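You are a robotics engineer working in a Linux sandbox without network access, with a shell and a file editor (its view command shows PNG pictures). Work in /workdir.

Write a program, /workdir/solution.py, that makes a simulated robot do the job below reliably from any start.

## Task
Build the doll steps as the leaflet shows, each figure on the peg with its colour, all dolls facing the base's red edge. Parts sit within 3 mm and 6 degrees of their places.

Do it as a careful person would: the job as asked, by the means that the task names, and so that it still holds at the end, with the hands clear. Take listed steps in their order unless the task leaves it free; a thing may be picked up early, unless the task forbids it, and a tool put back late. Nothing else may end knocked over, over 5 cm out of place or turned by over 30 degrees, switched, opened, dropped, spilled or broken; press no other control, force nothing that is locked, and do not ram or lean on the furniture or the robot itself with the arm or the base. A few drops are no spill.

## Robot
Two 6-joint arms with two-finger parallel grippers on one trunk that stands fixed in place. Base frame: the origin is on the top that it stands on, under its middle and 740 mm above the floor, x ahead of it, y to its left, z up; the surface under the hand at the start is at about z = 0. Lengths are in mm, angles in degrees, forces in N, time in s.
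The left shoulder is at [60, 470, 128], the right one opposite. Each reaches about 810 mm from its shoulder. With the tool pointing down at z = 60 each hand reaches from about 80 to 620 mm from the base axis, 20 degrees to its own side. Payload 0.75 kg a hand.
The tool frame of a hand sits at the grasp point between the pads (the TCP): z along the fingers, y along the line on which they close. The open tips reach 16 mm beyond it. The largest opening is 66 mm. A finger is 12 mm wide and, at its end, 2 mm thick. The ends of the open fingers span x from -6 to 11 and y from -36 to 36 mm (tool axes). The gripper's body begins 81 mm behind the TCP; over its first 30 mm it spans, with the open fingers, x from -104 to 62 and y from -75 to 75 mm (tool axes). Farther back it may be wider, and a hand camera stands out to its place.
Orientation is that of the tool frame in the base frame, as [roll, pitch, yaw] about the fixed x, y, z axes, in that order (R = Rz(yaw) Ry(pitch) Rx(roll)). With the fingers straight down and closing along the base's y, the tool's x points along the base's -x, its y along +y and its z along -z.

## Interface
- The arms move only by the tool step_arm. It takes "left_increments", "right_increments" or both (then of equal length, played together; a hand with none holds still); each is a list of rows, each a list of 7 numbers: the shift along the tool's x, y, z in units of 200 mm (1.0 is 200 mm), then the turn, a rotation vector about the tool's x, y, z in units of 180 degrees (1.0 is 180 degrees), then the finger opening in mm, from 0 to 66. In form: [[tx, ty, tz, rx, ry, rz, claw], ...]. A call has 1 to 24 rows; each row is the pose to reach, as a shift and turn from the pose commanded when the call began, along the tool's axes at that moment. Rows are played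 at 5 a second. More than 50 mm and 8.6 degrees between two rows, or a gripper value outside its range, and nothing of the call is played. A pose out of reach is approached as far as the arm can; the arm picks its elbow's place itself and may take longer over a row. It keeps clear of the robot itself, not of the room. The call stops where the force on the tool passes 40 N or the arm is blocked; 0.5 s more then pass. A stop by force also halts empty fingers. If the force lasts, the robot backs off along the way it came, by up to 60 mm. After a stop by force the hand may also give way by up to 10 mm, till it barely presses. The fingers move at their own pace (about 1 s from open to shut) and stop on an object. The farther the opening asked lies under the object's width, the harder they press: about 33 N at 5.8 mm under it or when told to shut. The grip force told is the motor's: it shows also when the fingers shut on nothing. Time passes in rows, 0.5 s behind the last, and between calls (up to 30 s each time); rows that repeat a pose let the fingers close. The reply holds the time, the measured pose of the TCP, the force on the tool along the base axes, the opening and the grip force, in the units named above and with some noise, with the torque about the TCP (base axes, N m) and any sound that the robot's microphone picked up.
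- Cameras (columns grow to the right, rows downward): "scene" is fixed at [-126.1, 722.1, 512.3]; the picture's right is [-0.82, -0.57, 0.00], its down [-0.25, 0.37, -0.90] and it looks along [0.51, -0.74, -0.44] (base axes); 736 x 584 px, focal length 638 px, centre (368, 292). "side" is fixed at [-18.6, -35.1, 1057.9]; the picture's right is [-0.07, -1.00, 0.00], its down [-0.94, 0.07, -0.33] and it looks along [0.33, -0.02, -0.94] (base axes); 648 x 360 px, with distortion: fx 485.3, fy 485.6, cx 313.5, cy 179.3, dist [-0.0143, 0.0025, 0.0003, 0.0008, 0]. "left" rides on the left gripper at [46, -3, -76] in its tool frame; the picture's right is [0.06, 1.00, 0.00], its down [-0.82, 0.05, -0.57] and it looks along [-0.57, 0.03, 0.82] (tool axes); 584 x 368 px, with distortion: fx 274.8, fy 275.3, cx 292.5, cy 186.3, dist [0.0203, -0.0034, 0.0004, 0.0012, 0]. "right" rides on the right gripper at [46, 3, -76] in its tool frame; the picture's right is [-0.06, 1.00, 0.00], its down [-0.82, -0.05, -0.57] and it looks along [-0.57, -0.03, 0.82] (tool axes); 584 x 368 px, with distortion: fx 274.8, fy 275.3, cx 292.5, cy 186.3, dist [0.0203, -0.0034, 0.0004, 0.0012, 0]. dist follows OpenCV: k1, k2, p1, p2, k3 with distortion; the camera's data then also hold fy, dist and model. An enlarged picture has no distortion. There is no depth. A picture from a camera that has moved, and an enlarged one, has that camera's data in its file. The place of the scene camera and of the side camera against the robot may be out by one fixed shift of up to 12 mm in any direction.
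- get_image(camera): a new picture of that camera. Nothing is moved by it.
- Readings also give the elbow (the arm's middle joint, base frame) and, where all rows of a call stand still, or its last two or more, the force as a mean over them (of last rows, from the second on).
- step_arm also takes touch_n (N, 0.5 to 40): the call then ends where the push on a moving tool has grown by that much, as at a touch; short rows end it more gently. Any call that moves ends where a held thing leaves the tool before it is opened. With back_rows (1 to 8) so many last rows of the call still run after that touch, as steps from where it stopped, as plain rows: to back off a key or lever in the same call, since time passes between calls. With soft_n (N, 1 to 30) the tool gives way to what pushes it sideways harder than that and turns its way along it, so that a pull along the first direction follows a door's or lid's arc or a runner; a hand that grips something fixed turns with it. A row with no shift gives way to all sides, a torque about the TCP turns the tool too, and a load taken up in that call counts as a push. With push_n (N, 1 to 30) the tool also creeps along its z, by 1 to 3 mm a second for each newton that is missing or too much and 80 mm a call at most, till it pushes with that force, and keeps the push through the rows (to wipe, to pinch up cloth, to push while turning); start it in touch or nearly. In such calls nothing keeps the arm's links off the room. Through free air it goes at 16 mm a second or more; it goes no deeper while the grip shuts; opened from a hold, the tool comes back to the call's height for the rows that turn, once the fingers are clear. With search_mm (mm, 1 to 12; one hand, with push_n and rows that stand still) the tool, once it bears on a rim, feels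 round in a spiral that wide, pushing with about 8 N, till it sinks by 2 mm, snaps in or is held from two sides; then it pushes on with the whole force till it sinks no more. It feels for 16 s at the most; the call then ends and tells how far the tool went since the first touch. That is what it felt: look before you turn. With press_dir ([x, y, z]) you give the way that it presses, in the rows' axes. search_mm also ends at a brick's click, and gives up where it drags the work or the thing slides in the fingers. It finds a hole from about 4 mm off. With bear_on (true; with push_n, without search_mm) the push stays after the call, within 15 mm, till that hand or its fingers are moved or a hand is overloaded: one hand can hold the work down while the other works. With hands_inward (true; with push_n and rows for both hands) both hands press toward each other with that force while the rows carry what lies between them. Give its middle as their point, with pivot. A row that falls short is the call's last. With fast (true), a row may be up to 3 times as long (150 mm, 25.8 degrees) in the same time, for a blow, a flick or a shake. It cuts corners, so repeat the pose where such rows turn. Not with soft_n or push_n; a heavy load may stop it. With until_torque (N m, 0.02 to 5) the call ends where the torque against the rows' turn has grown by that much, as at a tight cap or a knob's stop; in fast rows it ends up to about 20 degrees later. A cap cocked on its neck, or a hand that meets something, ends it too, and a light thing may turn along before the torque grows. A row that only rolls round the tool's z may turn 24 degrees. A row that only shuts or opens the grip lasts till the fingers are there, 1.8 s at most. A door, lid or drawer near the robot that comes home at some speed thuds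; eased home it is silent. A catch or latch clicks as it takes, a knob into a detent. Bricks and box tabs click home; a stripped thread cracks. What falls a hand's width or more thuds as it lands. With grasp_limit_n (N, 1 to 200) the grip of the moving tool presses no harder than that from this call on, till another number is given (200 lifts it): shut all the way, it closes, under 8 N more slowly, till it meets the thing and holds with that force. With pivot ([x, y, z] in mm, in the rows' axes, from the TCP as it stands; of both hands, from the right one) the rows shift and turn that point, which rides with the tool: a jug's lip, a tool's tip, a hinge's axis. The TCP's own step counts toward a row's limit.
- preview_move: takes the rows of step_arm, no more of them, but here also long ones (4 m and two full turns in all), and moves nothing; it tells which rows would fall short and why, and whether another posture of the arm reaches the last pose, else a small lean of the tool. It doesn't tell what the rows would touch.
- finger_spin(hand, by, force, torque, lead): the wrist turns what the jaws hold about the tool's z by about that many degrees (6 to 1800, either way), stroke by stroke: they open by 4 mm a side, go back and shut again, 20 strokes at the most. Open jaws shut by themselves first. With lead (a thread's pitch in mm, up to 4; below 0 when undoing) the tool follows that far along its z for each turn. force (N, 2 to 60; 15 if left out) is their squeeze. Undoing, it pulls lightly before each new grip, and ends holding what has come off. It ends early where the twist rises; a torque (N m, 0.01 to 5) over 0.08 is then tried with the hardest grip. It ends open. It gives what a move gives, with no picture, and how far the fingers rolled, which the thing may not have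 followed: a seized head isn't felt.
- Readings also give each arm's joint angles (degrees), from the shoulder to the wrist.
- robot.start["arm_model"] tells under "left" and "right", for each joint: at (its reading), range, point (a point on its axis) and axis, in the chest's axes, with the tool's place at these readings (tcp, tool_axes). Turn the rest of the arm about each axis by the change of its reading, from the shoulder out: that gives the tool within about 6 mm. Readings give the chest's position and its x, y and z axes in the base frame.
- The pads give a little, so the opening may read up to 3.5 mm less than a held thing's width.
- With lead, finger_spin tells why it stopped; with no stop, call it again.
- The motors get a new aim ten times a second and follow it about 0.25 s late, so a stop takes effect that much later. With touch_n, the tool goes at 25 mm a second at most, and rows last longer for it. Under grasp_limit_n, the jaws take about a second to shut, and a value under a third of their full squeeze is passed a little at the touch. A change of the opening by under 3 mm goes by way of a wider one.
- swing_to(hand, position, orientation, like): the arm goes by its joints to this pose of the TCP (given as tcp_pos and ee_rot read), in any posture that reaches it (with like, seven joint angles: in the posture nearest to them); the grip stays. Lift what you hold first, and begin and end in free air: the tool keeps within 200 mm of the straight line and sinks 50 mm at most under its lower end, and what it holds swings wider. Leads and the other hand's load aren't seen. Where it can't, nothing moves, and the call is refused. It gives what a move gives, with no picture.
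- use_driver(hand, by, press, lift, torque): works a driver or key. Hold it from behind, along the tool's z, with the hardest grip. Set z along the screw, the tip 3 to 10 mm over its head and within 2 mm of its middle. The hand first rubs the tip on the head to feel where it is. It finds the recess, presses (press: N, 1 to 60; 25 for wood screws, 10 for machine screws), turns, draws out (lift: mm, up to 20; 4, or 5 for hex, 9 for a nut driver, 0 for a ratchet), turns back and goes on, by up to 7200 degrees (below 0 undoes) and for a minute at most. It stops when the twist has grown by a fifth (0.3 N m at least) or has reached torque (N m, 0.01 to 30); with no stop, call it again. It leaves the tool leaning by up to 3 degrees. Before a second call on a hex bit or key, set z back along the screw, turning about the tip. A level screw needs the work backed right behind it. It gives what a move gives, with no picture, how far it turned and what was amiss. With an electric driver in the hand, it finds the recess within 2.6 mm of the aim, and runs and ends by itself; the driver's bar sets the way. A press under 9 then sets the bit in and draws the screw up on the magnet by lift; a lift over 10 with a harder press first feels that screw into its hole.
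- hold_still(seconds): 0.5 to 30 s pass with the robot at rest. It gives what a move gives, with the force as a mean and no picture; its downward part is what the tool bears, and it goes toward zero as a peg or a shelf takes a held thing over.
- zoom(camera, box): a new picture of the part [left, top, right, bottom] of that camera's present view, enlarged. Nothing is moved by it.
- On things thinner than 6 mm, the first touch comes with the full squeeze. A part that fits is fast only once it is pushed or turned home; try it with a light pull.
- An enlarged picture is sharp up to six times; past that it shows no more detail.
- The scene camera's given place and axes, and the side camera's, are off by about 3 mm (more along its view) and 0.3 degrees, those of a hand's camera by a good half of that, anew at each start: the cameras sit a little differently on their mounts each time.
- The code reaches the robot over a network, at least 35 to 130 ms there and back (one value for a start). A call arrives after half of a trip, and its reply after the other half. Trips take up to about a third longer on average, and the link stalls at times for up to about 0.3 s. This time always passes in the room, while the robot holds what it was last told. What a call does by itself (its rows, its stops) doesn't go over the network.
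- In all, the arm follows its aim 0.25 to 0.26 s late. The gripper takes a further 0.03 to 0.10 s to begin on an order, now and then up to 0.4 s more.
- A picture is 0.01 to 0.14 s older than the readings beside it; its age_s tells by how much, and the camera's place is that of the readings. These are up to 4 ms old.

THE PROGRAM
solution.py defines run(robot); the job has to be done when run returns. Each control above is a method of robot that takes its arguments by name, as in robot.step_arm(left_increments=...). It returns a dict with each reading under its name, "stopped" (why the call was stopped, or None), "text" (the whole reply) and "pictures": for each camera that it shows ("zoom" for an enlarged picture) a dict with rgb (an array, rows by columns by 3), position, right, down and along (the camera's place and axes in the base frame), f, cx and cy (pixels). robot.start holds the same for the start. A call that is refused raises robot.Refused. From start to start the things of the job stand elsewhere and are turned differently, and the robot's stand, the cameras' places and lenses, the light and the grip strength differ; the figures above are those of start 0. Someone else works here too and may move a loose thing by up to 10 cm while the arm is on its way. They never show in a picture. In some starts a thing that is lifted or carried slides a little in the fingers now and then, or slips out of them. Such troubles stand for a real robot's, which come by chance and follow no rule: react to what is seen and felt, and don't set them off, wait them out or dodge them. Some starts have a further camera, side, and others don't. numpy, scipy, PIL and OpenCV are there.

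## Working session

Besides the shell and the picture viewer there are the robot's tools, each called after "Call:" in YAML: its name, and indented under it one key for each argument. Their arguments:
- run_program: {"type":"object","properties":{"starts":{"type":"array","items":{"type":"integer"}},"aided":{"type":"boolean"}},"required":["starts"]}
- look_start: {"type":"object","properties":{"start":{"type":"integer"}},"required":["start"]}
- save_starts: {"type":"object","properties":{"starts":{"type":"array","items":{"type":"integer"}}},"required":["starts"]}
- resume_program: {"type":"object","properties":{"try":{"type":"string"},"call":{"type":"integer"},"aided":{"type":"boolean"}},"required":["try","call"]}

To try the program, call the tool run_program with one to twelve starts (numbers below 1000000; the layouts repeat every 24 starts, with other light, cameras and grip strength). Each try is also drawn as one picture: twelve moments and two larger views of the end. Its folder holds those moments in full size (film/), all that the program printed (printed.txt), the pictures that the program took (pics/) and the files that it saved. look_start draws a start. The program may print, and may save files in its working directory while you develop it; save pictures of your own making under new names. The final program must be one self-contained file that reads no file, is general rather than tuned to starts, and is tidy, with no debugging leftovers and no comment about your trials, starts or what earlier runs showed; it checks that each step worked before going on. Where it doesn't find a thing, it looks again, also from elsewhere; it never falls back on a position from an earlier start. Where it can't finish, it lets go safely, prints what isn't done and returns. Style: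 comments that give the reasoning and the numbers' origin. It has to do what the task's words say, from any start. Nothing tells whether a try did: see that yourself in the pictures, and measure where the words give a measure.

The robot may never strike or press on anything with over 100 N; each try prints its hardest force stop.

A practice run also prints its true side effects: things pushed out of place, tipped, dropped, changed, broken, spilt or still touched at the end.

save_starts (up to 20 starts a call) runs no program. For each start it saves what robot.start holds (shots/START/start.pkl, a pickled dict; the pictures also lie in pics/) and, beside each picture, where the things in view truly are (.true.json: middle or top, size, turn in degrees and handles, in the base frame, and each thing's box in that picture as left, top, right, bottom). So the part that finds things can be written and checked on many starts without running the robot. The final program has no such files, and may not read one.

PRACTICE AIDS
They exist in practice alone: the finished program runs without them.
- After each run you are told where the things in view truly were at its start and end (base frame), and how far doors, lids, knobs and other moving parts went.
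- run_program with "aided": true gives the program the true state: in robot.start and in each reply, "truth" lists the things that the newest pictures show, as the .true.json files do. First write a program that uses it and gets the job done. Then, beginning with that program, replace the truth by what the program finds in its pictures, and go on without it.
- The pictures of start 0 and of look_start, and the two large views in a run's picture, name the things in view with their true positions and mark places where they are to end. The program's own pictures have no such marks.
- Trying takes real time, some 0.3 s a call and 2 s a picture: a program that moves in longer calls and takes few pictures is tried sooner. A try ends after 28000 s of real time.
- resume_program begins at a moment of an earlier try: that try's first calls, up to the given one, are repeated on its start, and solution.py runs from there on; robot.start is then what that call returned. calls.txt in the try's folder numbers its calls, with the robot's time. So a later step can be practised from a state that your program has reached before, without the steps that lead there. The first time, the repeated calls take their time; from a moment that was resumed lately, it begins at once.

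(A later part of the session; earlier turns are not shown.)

```bash
cd /workdir; cat src/e_parts.py src/f_eyes.py src/f_find.py
```

```text
from d_sight import *

# --------------------------------------------------------------------------------------
# The kit, as measured in enlarged pictures. Each part's frame has its origin in the middle
# of its underside, x to the right as one faces the steps, y to the back and z up.
# --------------------------------------------------------------------------------------
TRAY_TOP, BASE_TOP, GROOVE_FLOOR, SIDE_X = 18.0, 20.0, 12.0, 112.0
STEP_TOPS, STEP_YS, TREAD_TOP, PEG_Y, ARCH_Y = (35.0, 71.0, 107.0), (-54.0, 0.0, 54.0), 8.0, -6.0, 16.5
HEAD_Z = 50.0
TREADS = {"green tread": (GREEN, {YELLOW: -84, BLUE: -28, PINK: 28, WHITE: 84}),
          "yellow tread": (YELLOW, {PURPLE: -66, GREEN: 0, ORANGE: 66}),
          "red tread": (RED, {RED: -66, GREY: 0, BLACK: 66})}


def tray_shape():
    s = Shape().box(WOOD, (-429, 429), (-142, 178.5), (0, TRAY_TOP - 0.5))
    s.box(FELT, (-423.7, 423.7), (-136.7, 173.2), (TRAY_TOP - 1, TRAY_TOP))
    for k in (-1, 1):
        for x in (185, 240):
            s.box(WOOD, (x + 5 * k, x + 13 * k), (42, 142), (TRAY_TOP, TRAY_TOP + 9))
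        for y in (66, -18, -102):
            s.box(WOOD, (-295 + 66 * k, -295 + 74 * k), (y - 21, y + 19), (TRAY_TOP, TRAY_TOP + 9))
        s.box(WOOD, (-295 + 100 * k, -295 + 124 * k), (133.3, 157.3), (TRAY_TOP, TRAY_TOP + 11))
    return s.done()


def base_shape():
    s = Shape().box(RED, (-128, 128), (-93, -82.7), (0, BASE_TOP))
    s.box(WOOD, (-128, 128), (-82.7, -81.6), (0, BASE_TOP)).box(WOOD, (-128, 128), (81.6, 93), (0, BASE_TOP))
    s.box(WOOD, (-107, 107), (-81.6, 81.6), (0, BASE_TOP))
    for k in (-1, 1):
        s.box(WOOD, (107 * k, 117 * k), (-81.6, 81.6), (0, GROOVE_FLOOR))
        s.box(WOOD, (117 * k, 128 * k), (-81.6, 81.6), (0, BASE_TOP))
    return s.done()


def side_shape():
    s = Shape()
    for y, top in zip(STEP_YS, STEP_TOPS):
        s.box(PALE, (-4.5, 4.5), (y - 27, y + 27), (0, top))
        s.lathe(0, y + PEG_Y, [(top, 3, PALE), (top + 9, 3, PALE), (top + 12, 1.7, PALE)])
    return s.done()


def tread_shape(paint, discs):
    top = TREAD_TOP
    s = Shape().box(paint, (-124, 124), (-26, 26), (0, top))
    for colour, x in discs.items():
        s.disc(WHITE, x, PEG_Y, top, top + 0.02, 19.5).disc(colour, x, PEG_Y, top + 0.02, top + 0.04, 18)
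        s.lathe(x, PEG_Y, [(top, 4, PALE), (top + 5.5, 4, PALE), (top + 8, 2.8, PALE)])
    for x in (-SIDE_X, SIDE_X):
        for y in (PEG_Y, ARCH_Y) if paint == RED else (PEG_Y,):
            s.disc(HOLE, x, y, top, top + 0.02, 3.5)
    return s.done()


def doll_shape(paint):
    hem = {YELLOW: RED, WHITE: RED, ORANGE: GREEN, PINK: GREEN}.get(paint, YELLOW)
    body = [(0, 14.8, paint), (1.5, 15, hem), (5.5, 15, paint), (10, 14.6, paint), (20, 12.3, paint),
            (28, 9, hem), (29.3, 8.7, paint), (30, 8.5, paint), (36, 9.8, paint), (40, 8.7, paint)]
    head = [(HEAD_Z + 9.6 * np.sin(a), 9.6 * np.cos(a), HEAD) for a in np.array([-62, -40, -14, 14, 42, 66, 88]) * DEG]
    if paint in (RED, BLACK):
        head[4:] = [(56.5, 7.3, YELLOW), (59, 7.8, YELLOW), (69, 0.7, YELLOW)]
    return Shape().lathe(0, 0, body + head).done()


def pot_shape():
    return Shape().lathe(0, 0, [
        (0, 12, GREY), (6, 14.5, GREY), (12, 16.7, RED), (16, 17, GREY), (19, 16.3, GREY), (26, 13, GREY),
        (29.5, 8, GREY), (33.5, 11.7, GREY), (33.5, 9.5, GREEN), (40, 12, GREEN), (46, 13, GREEN),
        (46, 9.3, BROWN), (51, 7.8, BROWN), (60, 1, BROWN)]).done()


def arch_shape():
    s = Shape()
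    for x in (-SIDE_X, SIDE_X):
        s.box(ORANGE, (x - 10.5, x + 10.5), (-6.5, 6.5), (0, 10))
        s.box(ORANGE, (x - 9, x + 9), (-4, 4), (10, 29.5))
        s.lathe(x, 0, [(-7, 2, PALE), (-5, 3, PALE), (0, 3, PALE)])
    a = np.linspace(0, np.pi, 25)
    line = np.c_[SIDE_X * np.cos(a), 0 * a, 29.5 + 64 * np.sin(a)]
    for p, q in zip(line, line[1:]):
        half = np.linalg.norm(q - p) / 2 + 0.3
        s.box(ORANGE, (-9, 9), (-4, 4), (-half, half), pose(rot_y(np.arctan2(*(q - p)[::2])), (p + q) / 2))
    return s.done()


def leaflet_shape():
    return Shape().box(WHITE, (-215, 215), (0, 1), (0, 305)).done()


def room_shape():
    """The table, the wall behind it, the camera pole and the arms' own feet, in the base frame."""
    s = Shape().box(WOOD, (-100, 900), (-660, 660), (-40, 0)).box(WHITE, (715, 900), (-900, 900), (0, 1000))
    s.disc(BLACK, 0, 0, 0, 1000, 55)
    for y in (-470, 470):
        s.disc(BLACK, 60, y, 0, 16, 105).disc(BLACK, 60, y, 16, 170, 58)
    return s.done()
from e_parts import *
from c_arm import *

WHOLE = (0, 0, 584, 368)
# Corners of a finger and of its carriage, 1 mm too large; y counts from the pad.
FINGER_HULLS = ([(11, -0.8, 17), (-5, -0.8, 17), (-15, -0.8, -55), (22, -0.8, -66), (11, 3.5, 17), (31, 22, -48)],
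                [(31.5, 6, -47.5), (31.5, 36, -47.5), (22, 6, -66), (22, 50, -66)])


def camera_pose(picture):
    u, _, v = np.linalg.svd(np.array([picture["right"], picture["down"], picture["along"]]).T)
    return pose(u @ v, picture["position"])


class Eyes:
    """The two hand cameras, and what their pictures have told about the arms' errors.

    The readings are up to 6 degrees off, but mostly by fixed amounts per joint. A Kalman
    filter learns these, with the tray's place, from every picture that shows the tray.
    """

    def __init__(self, robot, arms, tray):
        self.robot, self.arms, self.tray = robot, arms, tray
        self.mount = {a: inv(a.reading) @ camera_pose(robot.start["pictures"][a.name]) for a in arms}
        self.gain = {a: np.ones(3, np.float32) for a in arms}
        self.state = np.zeros(51)
        self.doubt = np.diag(np.r_[ARM_SPREAD, ARM_SPREAD, 30, 30, 4 * DEG] ** 2)

    def snap(self, arm, around=None):
        """A picture of the whole view or of the part round some points; zoom undoes the lens."""
        box = np.array(WHOLE, float)
        if around is not None:
            X = apply(inv(arm.hand.T @ self.mount[arm]), around)
            pixels = np.clip(278 * X[:, :2] / np.maximum(X[:, 2:], 1) + box[2:] / 2, 0, box[2:])
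            # Pictures are sharp up to six times; more than four adds little but lag to the fit.
            half = box[2:] / 2 * np.clip(max(np.ptp(pixels, axis=0) / box[2:]), 0.25, 1)
            middle = np.clip((pixels.min(0) + pixels.max(0)) / 2, half, box[2:] - half)
            box = np.clip(np.r_[middle - half, middle + half], 0, np.tile(box[2:], 2))
        return self.view(arm, self.robot.zoom(camera=arm.name, box=box.tolist())["pictures"]["zoom"], arm.width)

    def view(self, arm, picture, width, mind_other=True):
        view = View(picture, arm.hand, small(arm.errors[6:12]) @ self.mount[arm])
        view.arm, view.q = arm, arm.q
        view.gain = self.gain[arm].copy(); TRACE
        view.rgb *= self.gain[arm]
        # The hand's own fingers and their carriages, and the other arm, hide things.
        for k, corners in product((-1, 1), FINGER_HULLS):
            view.hide(apply(inv(view.mount), [(x, k * (width / 2 + y), z) for x, y, z in corners]))
        other = self.arms[arm is self.arms[0]]
        balls = other.balls(other.q, other.width)
        mask = view.free.astype(np.uint8)
        for X, radius in zip(apply(inv(view.camera), balls[:, :3]), balls[:, 3] + 3):
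            if mind_other and X[2] > radius and np.linalg.norm(X[:2]) < 1.5 * X[2] + 2 * radius:
                cv2.circle(mask, np.rint(view.project(X)).astype(int).tolist(),
                           int(view.f * radius * np.linalg.norm(X) / X[2] ** 2), 0, -1)
        view.free = mask > 0
        return view

    def predict(self, view, state):
        """For that state, the hand's pose that puts the camera right against the tray."""
        errors = state[:24] if view.arm is self.arms[0] else state[24:48]
        camera = view.arm.true(view.q, errors) @ small(errors[6:12]) @ self.mount[view.arm]
        moved = flat(*(state[48:50] - self.state[48:50]), 0, state[50] - self.state[50])
        return self.tray.T @ inv(moved) @ inv(self.tray.T) @ camera @ inv(view.mount)

    def prior(self, view):
        """The hand's expected pose, how it depends on the state, and its covariance."""
        tool = self.predict(view, self.state)
        J = np.zeros((6, 51))
        first = 24 * self.arms.index(view.arm)
        for i in [*range(first, first + 24), 48, 49, 50]:
            J[:, i] = six(inv(tool) @ self.predict(view, self.state + 1e-5 * np.eye(51)[i])) / 1e-5
        # What the model leaves unexplained is about 1 mm and a quarter degree.
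        doubt = J @ self.doubt @ J.T
        return tool, J, doubt + np.diag(spread(1.0, 0.25) ** 2 + 0.01 * np.diag(doubt))

    def learn(self, view, covariance):
        """Takes the fitted pose of the view's hand, with its covariance, into the filter."""
        tool, J, doubt = self.prior(view)
        gain = self.doubt @ J.T @ np.linalg.inv(doubt)
        step = gain @ six(inv(tool) @ view.hand.T)
        self.doubt = self.doubt + gain @ (covariance - doubt) @ gain.T
        self.state = self.state + step
        self.arms[0].errors, self.arms[1].errors = self.state[:24], self.state[24:48]
        before, self.tray.local = self.tray.T, self.tray.T @ flat(step[48], step[49], 0, step[50])
        view.hand.local = self.tray.T @ inv(before) @ view.hand.T

    def locate(self, views, free, tracked, scene, wide=True, learn=True):
        """fit() with the hands free as well. Poses that the pictures don't bear out stay as they were."""
        hands = {v.hand: v for v in views}
        roots = {hand: np.linalg.cholesky(self.prior(v)[2]) for hand, v in hands.items()}
        before = {b: b.local for b in [*hands, *free]}
        result = fit(views, {**roots, **free}, tracked, scene, wide)
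        for body, local in before.items():
            parts = [b for b in tracked if b.rides_on(body) or body in hands]
            if sum(result.seen[b] * (result.support[b] - 0.35) for b in parts) < 3:
                body.local = local
        if learn and len(hands) == 1 and result.found > 0.5 and result.shows(self.tray, 30, 0.4):
            self.learn(views[0], result.covariance[:6, :6])
        for arm in self.arms:
            if arm.hand in hands:
                arm.rest = inv(arm.true(arm.q, arm.errors)) @ arm.hand.T
            else:
                arm.hand.local = arm.tool(arm.q)
        return result
from f_eyes import *


# --------------------------------------------------------------------------------------
# Finding a part anew. Each pixel gives the odds that it shows a certain paint rather than
# what is known to lie behind it; a pose is as good as the odds summed over the part's skin.
# --------------------------------------------------------------------------------------
def colour_code(rgb):
    """One of 32 x 32 x 32 cells, on a root scale so that dark colours are told apart too."""
    k = (np.sqrt(np.clip(rgb, 0, 255)) * 2).astype(int)
    return (k[..., 0] * 32 + k[..., 1]) * 32 + k[..., 2]


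def colour_shares(codes):
    counts = np.bincount(codes, minlength=32 ** 3).astype(np.float32).reshape(32, 32, 32)
    return gaussian_filter(counts, 0.6).ravel() / (len(codes) + 1)


@cache
def paint_table():
    """For each paint, the log share of each colour cell under light of all strengths."""
    rng, n, table = np.random.default_rng(0), 40000, []
    for colour in COLOURS:
        light = np.exp(rng.normal(-0.35, 0.33, (n, 1)))
        # Shade is lit by the wooden table and so is warmer; gloss adds white.
        cast = np.exp(rng.normal(0.06 - 0.06 * light, 0.06) * [1, 0, -1.3] + rng.normal(0, 0.035, (n, 3)))
        table.append(colour_shares(colour_code(np.hypot(colour * light, rng.exponential(28, (n, 1)) * light ** 0.5) * cast)))
    table[HEAD] = 0.7 * table[HEAD] + 0.3 * table[SKIN]
    return np.log(np.array(table) + 1e-6)


class Evidence:
    """A view, held against the scene that is known to be in it."""

    def __init__(self, view, scene):
        self.view, self.camera = view, view.camera
        width, height = view.size
        grid = np.stack(np.meshgrid(np.arange(1.5, width + 2, 4), np.arange(1.5, height + 2, 4)), -1)
        depth, label, _ = cast(scene, self.camera[:3, 3], view.rays(grid.reshape(-1, 2)) @ self.camera[:3, :3].T)

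        def enlarged(cells):
            return np.kron(cells.reshape(grid.shape[:2]), np.ones((4, 4), cells.dtype))[:height, :width]

        self.depth, self.code, label = enlarged(np.minimum(depth, 1e4)), colour_code(view.rgb), enlarged(label)
        expected = np.full(self.code.shape, 2e-5)
        for paint in np.unique(label[view.free]):
            region = label == paint
            shares = colour_shares(self.code[region & view.free])
            # The scene is a few pixels out, so near a border either side's colours are expected.
            region = cv2.dilate(region.astype(np.uint8), np.ones((7, 7))) > 0
            expected[region] = np.maximum(expected[region], shares[self.code[region]])
        self.expected = np.log(expected)

    def odds(self, paint, row, column):
        return np.clip(paint_table()[paint, self.code[row, column]] - self.expected[row, column], -2, 3)

    def score(self, shape, R, p, count=150):
        """For many poses: the odds summed over the skin that shows, and the share of it that does."""
        points, paint, normal = (a[:count] for a in shape.skin)
        turn = (self.camera[:3, :3].T @ R).transpose(0, 2, 1)
        X = points @ turn + apply(inv(self.camera), p)[:, None]
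        far = np.linalg.norm(X, axis=2)
        pixels = self.view.project(X)
        column, row = np.rint(np.clip(pixels, 0, self.view.size - 1)).astype(int).transpose(2, 0, 1)
        shows = self.view.usable(pixels) & (np.sum(normal @ turn * X, 2) < -0.3 * far)
        shows &= far < self.depth[row, column] + 10
        return np.mean(shows * self.odds(paint, row, column), 1), shows.mean(1)

    def hints(self, paint):
        """Rays toward the pixels that speak for the paint, with their weights."""
        row, column = np.nonzero(self.view.free[::2, ::2] & (self.depth[::2, ::2] < 900))
        weight = self.odds(paint, 2 * row, 2 * column) - 0.8
        keep = weight > 0
        return self.view.rays(2.0 * np.c_[column, row][keep]) @ self.camera[:3, :3].T, weight[keep] ** 2


class Ground:
    """The height of the scene on a 3 mm grid over the work area."""
    FIRST, LAST = np.array([40.0, -640]), np.array([700.0, 600])

    def __init__(self, scene):
        x, y = np.meshgrid(*(np.arange(a, b + 3, 3) for a, b in zip(self.FIRST, self.LAST)), indexing="ij")
        eye = np.array([0, 0, 1e6])
        rays = unit(np.c_[x.ravel(), y.ravel(), 0 * x.ravel()] - eye)
        self.heights = np.clip(eye[2] + cast(scene, eye, rays)[0] * rays[:, 2], 0, 400).reshape(x.shape)

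    def under(self, xy):
        at = np.rint((np.clip(xy, self.FIRST, self.LAST) - self.FIRST) / 3).astype(int)
        return self.heights[at[..., 0], at[..., 1]]

    def rest(self, shape, R, xy):
        """Where the shape's origin is when, so turned, it rests with its centre over xy."""
        points = shape.balls[:, :3] - shape.centre
        points = points[::len(points) // 150 + 1] @ R.transpose(0, 2, 1)
        # Drawn in a little, so that a part does not seem to rest on what is merely beside it.
        z = np.max(self.under(xy[:, None] + 0.7 * points[..., :2]) - points[..., 2], 1)
        return np.c_[xy, z] - R @ shape.centre


def best_pose(shape, rests, evidence, ground, near=None):
    """The pose that the evidence favours most, its score, and how much of the shape shows.

    rests lists the ways it may lie, as turns about its x and y and how far these may vary.
    near, a point and a distance, limits the search.
    """
    rng = np.random.default_rng(0)
    points, paints, _ = shape.skin
    rests, guesses = np.array(rests, float) * DEG, []

    def turns(x):
        return Rotation.from_euler("ZXY", x[:, 2:5]).as_matrix()

    def judge(x):
        R = turns(x)
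        p = ground.rest(shape, R, x[:, :2])
        score, shown = np.sum([e.score(shape, R, p) for e in evidence], 0)
        allowed = np.all((x[:, :2] > ground.FIRST) & (x[:, :2] < ground.LAST), 1) & (p[:, 2] < 160)
        if near is not None:
            allowed &= np.linalg.norm(x[:, :2] - near[0][:2], axis=1) < near[1]
        return np.where(allowed, score, -10), shown, p

    # First guesses put a random point of the skin on the ray of a pixel that has its paint.
    for paint in np.flatnonzero(np.bincount(paints) > 0.04 * len(paints)):
        hints = [e.hints(paint) for e in evidence]
        weight = np.concatenate([w for _, w in hints])
        if len(weight):
            n = 500
            pick = rng.choice(len(weight), n, p=weight / weight.sum())
            eye = np.vstack([np.tile(e.camera[:3, 3], (len(w), 1)) for e, (_, w) in zip(evidence, hints)])[pick]
            ray = np.vstack([r for r, _ in hints])[pick]
            x = np.c_[np.zeros((n, 2)), rng.uniform(0, 2 * np.pi, n), rests[rng.integers(len(rests), size=n)]]
            R = turns(x)
            point = points[rng.choice(np.flatnonzero(paints == paint), n)]
            offset, height = (R @ (point - shape.centre)[..., None])[..., 0], np.full(n, 30.0)
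            for _ in range(2):
                x[:, :2] = (eye + ray * ((height - eye[:, 2]) / np.minimum(ray[:, 2], -0.05))[:, None] - offset)[:, :2]
                height = (ground.rest(shape, R, x[:, :2]) + (R @ point[..., None])[..., 0])[:, 2]
            guesses.append(x)
    if not guesses:
        return np.eye(4), 0.0, 0.0
    x = np.vstack(guesses)
    # The best of each way of lying then climb on their own, in ever smaller random steps.
    score = judge(x)[0]
    x = np.vstack([x[np.argsort(-np.where(np.all(x[:, 3:] == r, 1), score, -20))[:36 // len(rests)]] for r in rests])
    for size, keep in zip((1, 1, 0.7, 0.5, 0.35, 0.25, 0.15, 0.1, 0.06), (36, 24, 16, 12, 8, 6, 4, 3, 1)):
        steps = np.c_[np.tile([0.16 * shape.radius] * 2 + [0.25], (len(x), 1)), x[:, 5], x[:, 6], 0 * x[:, 5:]]
        children = 300 // len(x) if len(x) > 8 else 30
        trial = x[:, None] + size * steps[:, None] * rng.normal(size=(len(x), children, 7)) * (np.arange(children) > 0)[:, None]
        score = judge(trial.reshape(-1, 7))[0].reshape(len(x), children)
        x = trial[np.arange(len(x)), score.argmax(1)][np.argsort(-score.max(1))[:keep]]
    score, shown, p = judge(x)
    return pose(turns(x)[0], p[0]), score[0], shown[0]
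```

```bash
cd /workdir; cat src/g_bench.py src/i_hands.py
```

```text
from f_find import *


class NoWay(Trouble):
    """A move could not be planned; nothing has moved."""


def down(p, heading=0.0, tilt=0.0):
    """A tool pose with the fingers tilted from straight down toward the heading (degrees).

    The camera is then on the near side, beneath the hand, and looks the same way.
    """
    return pose(rot_z(heading * DEG) @ rot_y(np.pi - tilt * DEG), p)


class Bench:
    """What stands where, and the moves that keep clear of it."""

    def __init__(self, robot):
        self.arms = self.left, self.right = Arm(robot, "left"), Arm(robot, "right")
        self.room, self.tray = Body("room", room_shape(), np.eye(4)), Body("tray", tray_shape(), np.eye(4))
        self.eyes = Eyes(robot, self.arms, self.tray)
        self.things = []
        self.rng = np.random.default_rng(0)

    def other(self, arm):
        return self.arms[arm is self.left]

    def balls(self, arm, q, width, loaded=True):
        balls = arm.balls(q, width)
        if loaded and arm.held:
            load = arm.held.shape.balls
            balls = np.vstack([balls, np.c_[apply(arm.tool(q) @ arm.held.local, load[:, :3]), load[:, 3]]])
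        return balls

    def room_for(self, balls, ignore=()):
        """Each ball's distance from the nearest thing that stands about, up to 40 mm."""
        points, radius = balls[..., :3].reshape(-1, 3), balls[..., 3].ravel()
        least = np.full(len(points), 40.0)
        for body in [self.room, *self.things]:
            if body not in ignore and not any(body is a.held for a in self.arms):
                p = apply(inv(body.T), points)
                beyond = np.maximum(body.shape.lo - p, p - body.shape.hi).max(1)
                i = np.flatnonzero(beyond - radius < least)
                if len(i):
                    least[i] = np.minimum(least[i], body.shape.distance(p[i]) - radius[i])
        return least.reshape(balls.shape[:-1])

    def clearance(self, arm, path, width, ignore=(), loaded=True, alone=False):
        """For each set of readings, how far the arm and its load keep from everything else."""
        balls = np.array([self.balls(arm, q, width, loaded) for q in path])
        least = self.room_for(balls, ignore)
        if not alone:
            other = self.other(arm)
            theirs = self.balls(other, other.q, other.width)
            apart = (cdist(balls[..., :3].reshape(-1, 3), theirs[:, :3]) - theirs[:, 3]).min(1)
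            # Both arms are a little off their readings, and the robot has a guard of its own.
            least = np.minimum(least, apart.reshape(least.shape) - balls[..., 3] - 15)
        return least.min(1)

    def reach(self, arm, poses, width, ignore=(), alone=True):
        """The empty hand's least clearance over these poses; below zero if one is out of reach."""
        path = []
        for T in poses:
            path.append(arm.solve(T, spare=3))
            if path[-1] is None or np.max(abs(path[-1] - path[0])) > 60 * DEG:
                return -100.0
        return self.clearance(arm, path, width, ignore, False, alone).min()

    def route(self, arm, goal, width):
        """Readings to pass on the way to the goal: straight, over the top, or by a random detour."""
        ends = [arm.q, goal]
        at_ends = self.clearance(arm, ends, width)
        if at_ends[1] < 0:
            raise NoWay(f"no room for the {arm.name} arm")

        def clear(stops, margin):
            path = [stops[0]]
            for a, b in zip(stops, stops[1:]):
                # 1.2 degrees of a joint move the hand by 12 mm at the most.
                path += list(np.linspace(a, b, int(np.linalg.norm((b - a) * [1, 1, 0.8, 0.4, 0.4, 0.25]) / (1.2 * DEG)) + 2)[1:])
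            gone = np.arange(len(path)) * 2.0
            need = np.minimum(margin, np.minimum(at_ends[0] - 2 + gone, at_ends[1] - 2 + gone[::-1]))
            return all(np.all(self.clearance(arm, path[k::4], width) >= need[k::4]) for k in (2, 0, 1, 3) if path[k::4])

        def above(q, height):
            for back in (0, 0.5):
                T = arm.tool(q)
                inward = unit(arm.shoulder - T[:3, 3]) * [1, 1, 0] * back * height
                raised = arm.solve(shift(*inward) @ shift(0, 0, height) @ T)
                if raised is not None and np.max(abs(raised - q)) < 70 * DEG:
                    return raised
            return q

        for margin in (22, 12):
            for heights in ((0, 0), (40, 40), (100, 30), (30, 100), (110, 110), (190, 60), (60, 190), (190, 190)):
                stops = [ends[0], *(above(q, h) for q, h in zip(ends, heights) if h), goal]
                if clear(stops, margin):
                    return stops[1:]
            for _ in range(40):
                via = (ends[0] + goal) / 2 + self.rng.normal([0, -25, 5, 0, 5, 0], [15, 15, 20, 15, 15, 25]) * DEG
                stops = [ends[0], above(ends[0], self.rng.uniform(20, 150)), np.clip(via, LOWEST, HIGHEST),
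                         above(goal, self.rng.uniform(20, 150)), goal]
                if clear(stops, margin):
                    return stops[1:]
        raise NoWay(f"no clear way for the {arm.name} arm")

    def park(self, arm, pushy=True):
        self.travel(arm, down((270, arm.shoulder[1] * 0.92, 270)), OPEN, pushy)

    def travel(self, arm, T, grip=None, pushy=True):
        """A free move to the tool pose T; if pushy, the other arm makes way when it has to."""
        arm.rest = np.eye(4)
        goal = arm.solve(T)
        if goal is None:
            raise NoWay(f"out of the {arm.name} arm's reach")
        width, other = arm.width if grip is None else max(arm.width, grip), self.other(arm)
        try:
            stops = self.route(arm, goal, width)
        except NoWay:
            if not pushy or other.held:
                raise
            self.park(other, False)
            stops = self.route(arm, goal, width)
        path = []
        for a, b in zip([arm.q, *stops], stops):
            fine = np.linspace(a, b, 13)
            poses = [arm.links(q)[2] for q in fine]
            rows = np.cumsum([0] + [max(np.divide(gap(A, B), (38, 7))) + 1e-9 for A, B in zip(poses, poses[1:])])
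            # Short rows at both ends of a leg ease the hand off and in, and keep corners tight.
            n = int(rows[-1] + 2)
            share = np.cumsum(np.minimum(np.minimum(np.arange(n), np.arange(n)[::-1]) + 0.4, 1))
            path += [a + (b - a) * s for s in np.interp(share / share[-1] * rows[-1], rows, np.linspace(0, 1, 13))]
        arm.follow([*path, goal], grip)
        if np.max(abs(arm.q - goal)) > 3 * DEG:
            arm.sync()
            raise Trouble(f"the {arm.name} arm fell short of its goal")

    def line(self, arm, *goals, step=12.0, grip=None, within=None):
        """Straight moves through these tool poses, step mm a row; in free air, to within so many mm."""
        poses = []
        for A, B in zip([arm.hand.T, *goals], goals):
            n = int(max(np.divide(gap(A, B), (step, step / 4)))) + 1
            poses += [between(A, B, (k + 1) / n) for k in range(n)]
        path = [arm.solve(T) for T in poses]
        if any(q is None for q in path) or np.max(abs(np.diff([arm.q, *path], axis=0))) > 25 * DEG:
            raise NoWay(f"out of the {arm.name} arm's reach")
        arm.follow([*path, path[-1]], grip)
        TRACE("line", arm.name, (arm.hand.T - goals[-1])[:3, 3], (arm.q - path[-1]) / DEG, arm.force)
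        if within:
            self.settle(arm, goals[-1], np.zeros((1, 3)), within, within)

    def stiff(self, arm, goal, marks):
        """Readings that put the marks (tool frame) where the goal has them, with the wrist left still.

        The wrist sticks and slips by half a degree, 2 mm at the fingers, so fine moves are left to
        the three large joints. With two marks, the last joint sets the heading.
        """
        q = arm.solve(goal)
        if q is None:
            raise NoWay(f"out of the {arm.name} arm's reach")
        joints, middle = [0, 1, 2, 5][:2 + len(marks)], marks.mean(0)
        q = np.where(abs(q - arm.q) < 0.6 * DEG, arm.q, q)

        def miss(q):
            T = arm.tool(q)
            return np.r_[apply(T, middle) - apply(goal, middle), yaw_of(T @ inv(goal))][:len(joints)]

        for _ in range(2):
            now = miss(q)
            J = np.array([miss(q + 1e-5 * np.eye(6)[j]) - now for j in joints]).T / 1e-5
            q[joints] -= np.linalg.solve(J, now)
        return q

    def settle(self, arm, goal, marks, across, up, hover=0.0):
        """Brings the marks to within across mm sideways and up mm in height of their places.

        With hover, the shoulder stays so many mm short, and turning it alone ends the way.
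        """
        for attempt in range(10):
            q = self.stiff(arm, goal, marks)
            lever = np.linalg.norm((goal[:3, 3] - arm.shoulder)[:2])
            off = apply(arm.tool(np.r_[arm.q[0], q[1], arm.q[2:]]), marks) - apply(goal, marks)
            q[1] -= hover / lever
            high = (apply(arm.hand.T, marks) - apply(goal, marks))[:, 2].mean() - hover
            TRACE("settle", attempt, off[:, :2].ravel(), round(high, 1))
            # A stubborn joint is not worth more than a few tries, so the demand eases.
            ease = max(1, attempt / 4)
            if np.linalg.norm(off[:, :2], axis=1).max() < across * ease and abs(high) < up * ease:
                break
            arm.nudge(q, np.r_[0.5 * across / lever, 0.6 * up / lever, min(across, up) / 500, 0.01, 0.01, across / 200])

    def face(self, arm, points, distances, tilts, prefer=None, ignore=()):
        """Moves the open hand to a near place from which its camera sees the most of these points.

        The fingers fill much of the picture, so the points are aimed at the band above the tips.
        prefer gives an extra cost for a heading and a tilt.
        """
        view = self.eyes.view(arm, {"rgb": np.zeros((372, 584, 3)), "f": 280.0, "cx": 293, "cy": 188}, OPEN, False)
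        other = self.other(arm)
        theirs = other.balls(other.q, other.width)
        middle, options = points.mean(0), []
        for heading, tilt, distance in product(range(-180, 180, 15), tilts, distances):
            T = down(middle, heading, tilt) @ shift(*(distance * np.array([0.2, 0, -0.98]) - view.mount[:3, 3]))
            q = arm.solve(T, spare=4)
            if q is None or self.clearance(arm, [q], OPEN)[0] < 18:
                continue
            camera = T @ view.mount
            eye = camera[:3, 3]
            rays, far = unit(points - eye), np.linalg.norm(points - eye, axis=1)
            seen = view.usable(view.project(apply(inv(camera), points)))
            seen &= cast([b for b in self.things if b not in ignore], eye, rays)[0] > far - 8
            along = np.clip((theirs[:, :3] - eye) @ rays.T, 0, far)
            passing = np.linalg.norm(eye + along[..., None] * rays - theirs[:, None, :3], axis=2)
            seen &= np.all(passing > theirs[:, 3:] + 4, axis=0)
            cost = 8 * (1 - seen.mean()) + distance / 100 + 0.4 * np.max(abs(q - arm.q))
            options.append((cost + (prefer(heading, tilt) if prefer else 0), T, heading, tilt, distance, seen.mean()))
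        for _, T, *why in sorted(options, key=lambda o: o[0])[:5]:
            TRACE("face", arm.name, why)
            try:
                return self.travel(arm, T, OPEN, False)
            except NoWay:
                pass
        raise NoWay(f"no place for the {arm.name} arm to look from")
from g_bench import *


class Part(Body):
    """A piece of the kit. kind is base, side, tread, arch, doll or pot."""

    def __init__(self, name, kind, shape):
        super().__init__(name, shape, np.eye(4))
        self.kind, self.seated = kind, False

    @property
    def figure(self):
        return self.kind in ("doll", "pot")

    @property
    def upright(self):
        return self.T[2, 2] > np.cos(20 * DEG)

    def corners(self, margin=0.0):
        return apply(self.T, list(product(*zip(self.shape.lo - margin, self.shape.hi + margin))))


class Hands(Bench):
    """Looking at, taking and setting down single parts."""

    def usual_doubt(self, part):
        if part.parent in (a.hand for a in self.arms):
            if part.kind == "base":
                return part.doubt(shift(*part.parent.T[:3, 3]), (2, 2, 1), (0.5, 0.5, 4))
            return part.doubt(part.parent.T, (1.5, 0.7, 1.5), (1.5, 2, 1))
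        if part.seated:
            # The joints have half a millimetre of play, in which the upright parts can lean.
            return part.doubt(part.T, (0.3, 0.3, 0.2), (0.6 * (part.kind == "arch"), 0.6 * (part.kind == "side"), 0.1))
        if part.figure and not part.upright:
            return part.level_doubt(2, 4, 1.5, 3)
        return part.level_doubt(2, 0) if part.figure else part.level_doubt(1.5, 0.7)

    def measure(self, views, doubts=None):
        """Fits the large parts in view, and those that have a doubt given (None for the usual one)."""
        parts = [b for b in self.things if isinstance(b, Part) and not b.figure]
        free = {b: self.usual_doubt(b) for b in parts if any(in_sight(v, b) for v in views)}
        free.update({b: self.usual_doubt(b) if d is None else d for b, d in (doubts or {}).items()})
        result = self.eyes.locate(views, free, [self.tray, *free], self.things)
        TRACE("fit", views, result)
        return result

    def confirm(self, arm, part):
        if not self.measure([self.eyes.snap(arm)], {part: None}).shows(part):
            raise Trouble(f"the {part.name} is not where it was")

    def pick(self, arm, part, grasp, opening, width):
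        """Grips the part. grasp is the tool's pose in the part's frame, width what it should read."""
        self.travel(arm, part.T @ grasp @ shift(0, 0, -55), opening)
        self.confirm(arm, part)
        self.line(arm, part.T @ grasp @ shift(0, 0, -22), step=10, within=2.0)
        self.line(arm, part.T @ grasp, step=8)
        # Someone may have moved the part while the hand came down.
        self.confirm(arm, part)
        self.settle(arm, part.T @ grasp, np.zeros((1, 3)), 1.2, 1.5)
        TRACE("at grasp", six(inv(part.T @ grasp) @ arm.hand.T) / spread(1, 1))
        arm.play([arm.aim], 0)
        arm.play([arm.aim])
        TRACE("width", arm.width)
        if not -4 < arm.width - width < 3:
            raise Trouble(f"the fingers missed the {part.name}")
        # Shutting centres the part between the pads.
        centred = shift(*arm.hand.T[:3, 1] * -apply(inv(arm.hand.T) @ part.T, grasp[:3, 3])[1]) @ part.T
        part.put(centred, arm.hand)
        arm.held = part

    def release(self, arm, parent, opening, back=55):
        part, arm.held = arm.held, None
        part.put(part.T, parent)
        arm.play([arm.aim], opening)
        self.line(arm, arm.hand.T @ shift(0, 0, -20), arm.hand.T @ shift(0, 0, -back), step=10)

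    def insert(self, arm, part, seat, depth, marks, across):
        """Lowers the held part by depth mm into its joint, with both cameras on it.

        seat() is where the part belongs. marks are the places (part frame) that have to meet,
        to within across mm. Tells whether the part went in.
        """
        watcher = self.other(arm)

        def hand(height):
            return shift(0, 0, height) @ seat() @ inv(part.local)

        def height():
            return (apply(part.T, marks) - apply(seat(), marks))[:, 2].max()

        def sight():
            points = np.vstack([apply(seat(), marks), apply(part.T, marks)])
            points = np.vstack([points + np.array(d) for d in product((-22, 22), (-22, 22), (-5, 25))])
            self.measure([self.eyes.snap(arm), self.eyes.snap(watcher, points)], {part: None})
            TRACE("err", part.name, six(inv(seat()) @ part.T) / spread(1, 1))
            return np.linalg.norm((apply(part.T, marks) - apply(seat(), marks))[:, :2], axis=1).max()

        sight()
        for attempt in range(4):
            self.line(arm, hand(depth + 12), hand(depth + 5), step=6)
            for _ in range(3):
                sight()
                before = arm.q
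                self.settle(arm, hand(depth), apply(part.local, marks), across, 1.5, hover=4.0)
                if arm.q is before:
                    break
            # The shoulder alone takes the part past the rim; from there the joint guides it.
            lever = np.linalg.norm((arm.hand.T[:3, 3] - arm.shoulder)[:2])
            drop = (height() - depth + 3) / lever
            arm.follow([arm.q + np.eye(6)[1] * drop * share for share in (0.3, 0.6, 0.8, 1)])
            TRACE("entered", six(inv(seat()) @ part.T) / spread(1, 1), arm.force)
            self.line(arm, hand(-1), step=2.5)
            sight()
            if height() < 0.5 * depth:
                return True
            TRACE("BLOCKED")
            self.line(arm, shift(0, 0, 12) @ arm.hand.T, step=5)
        return False
```

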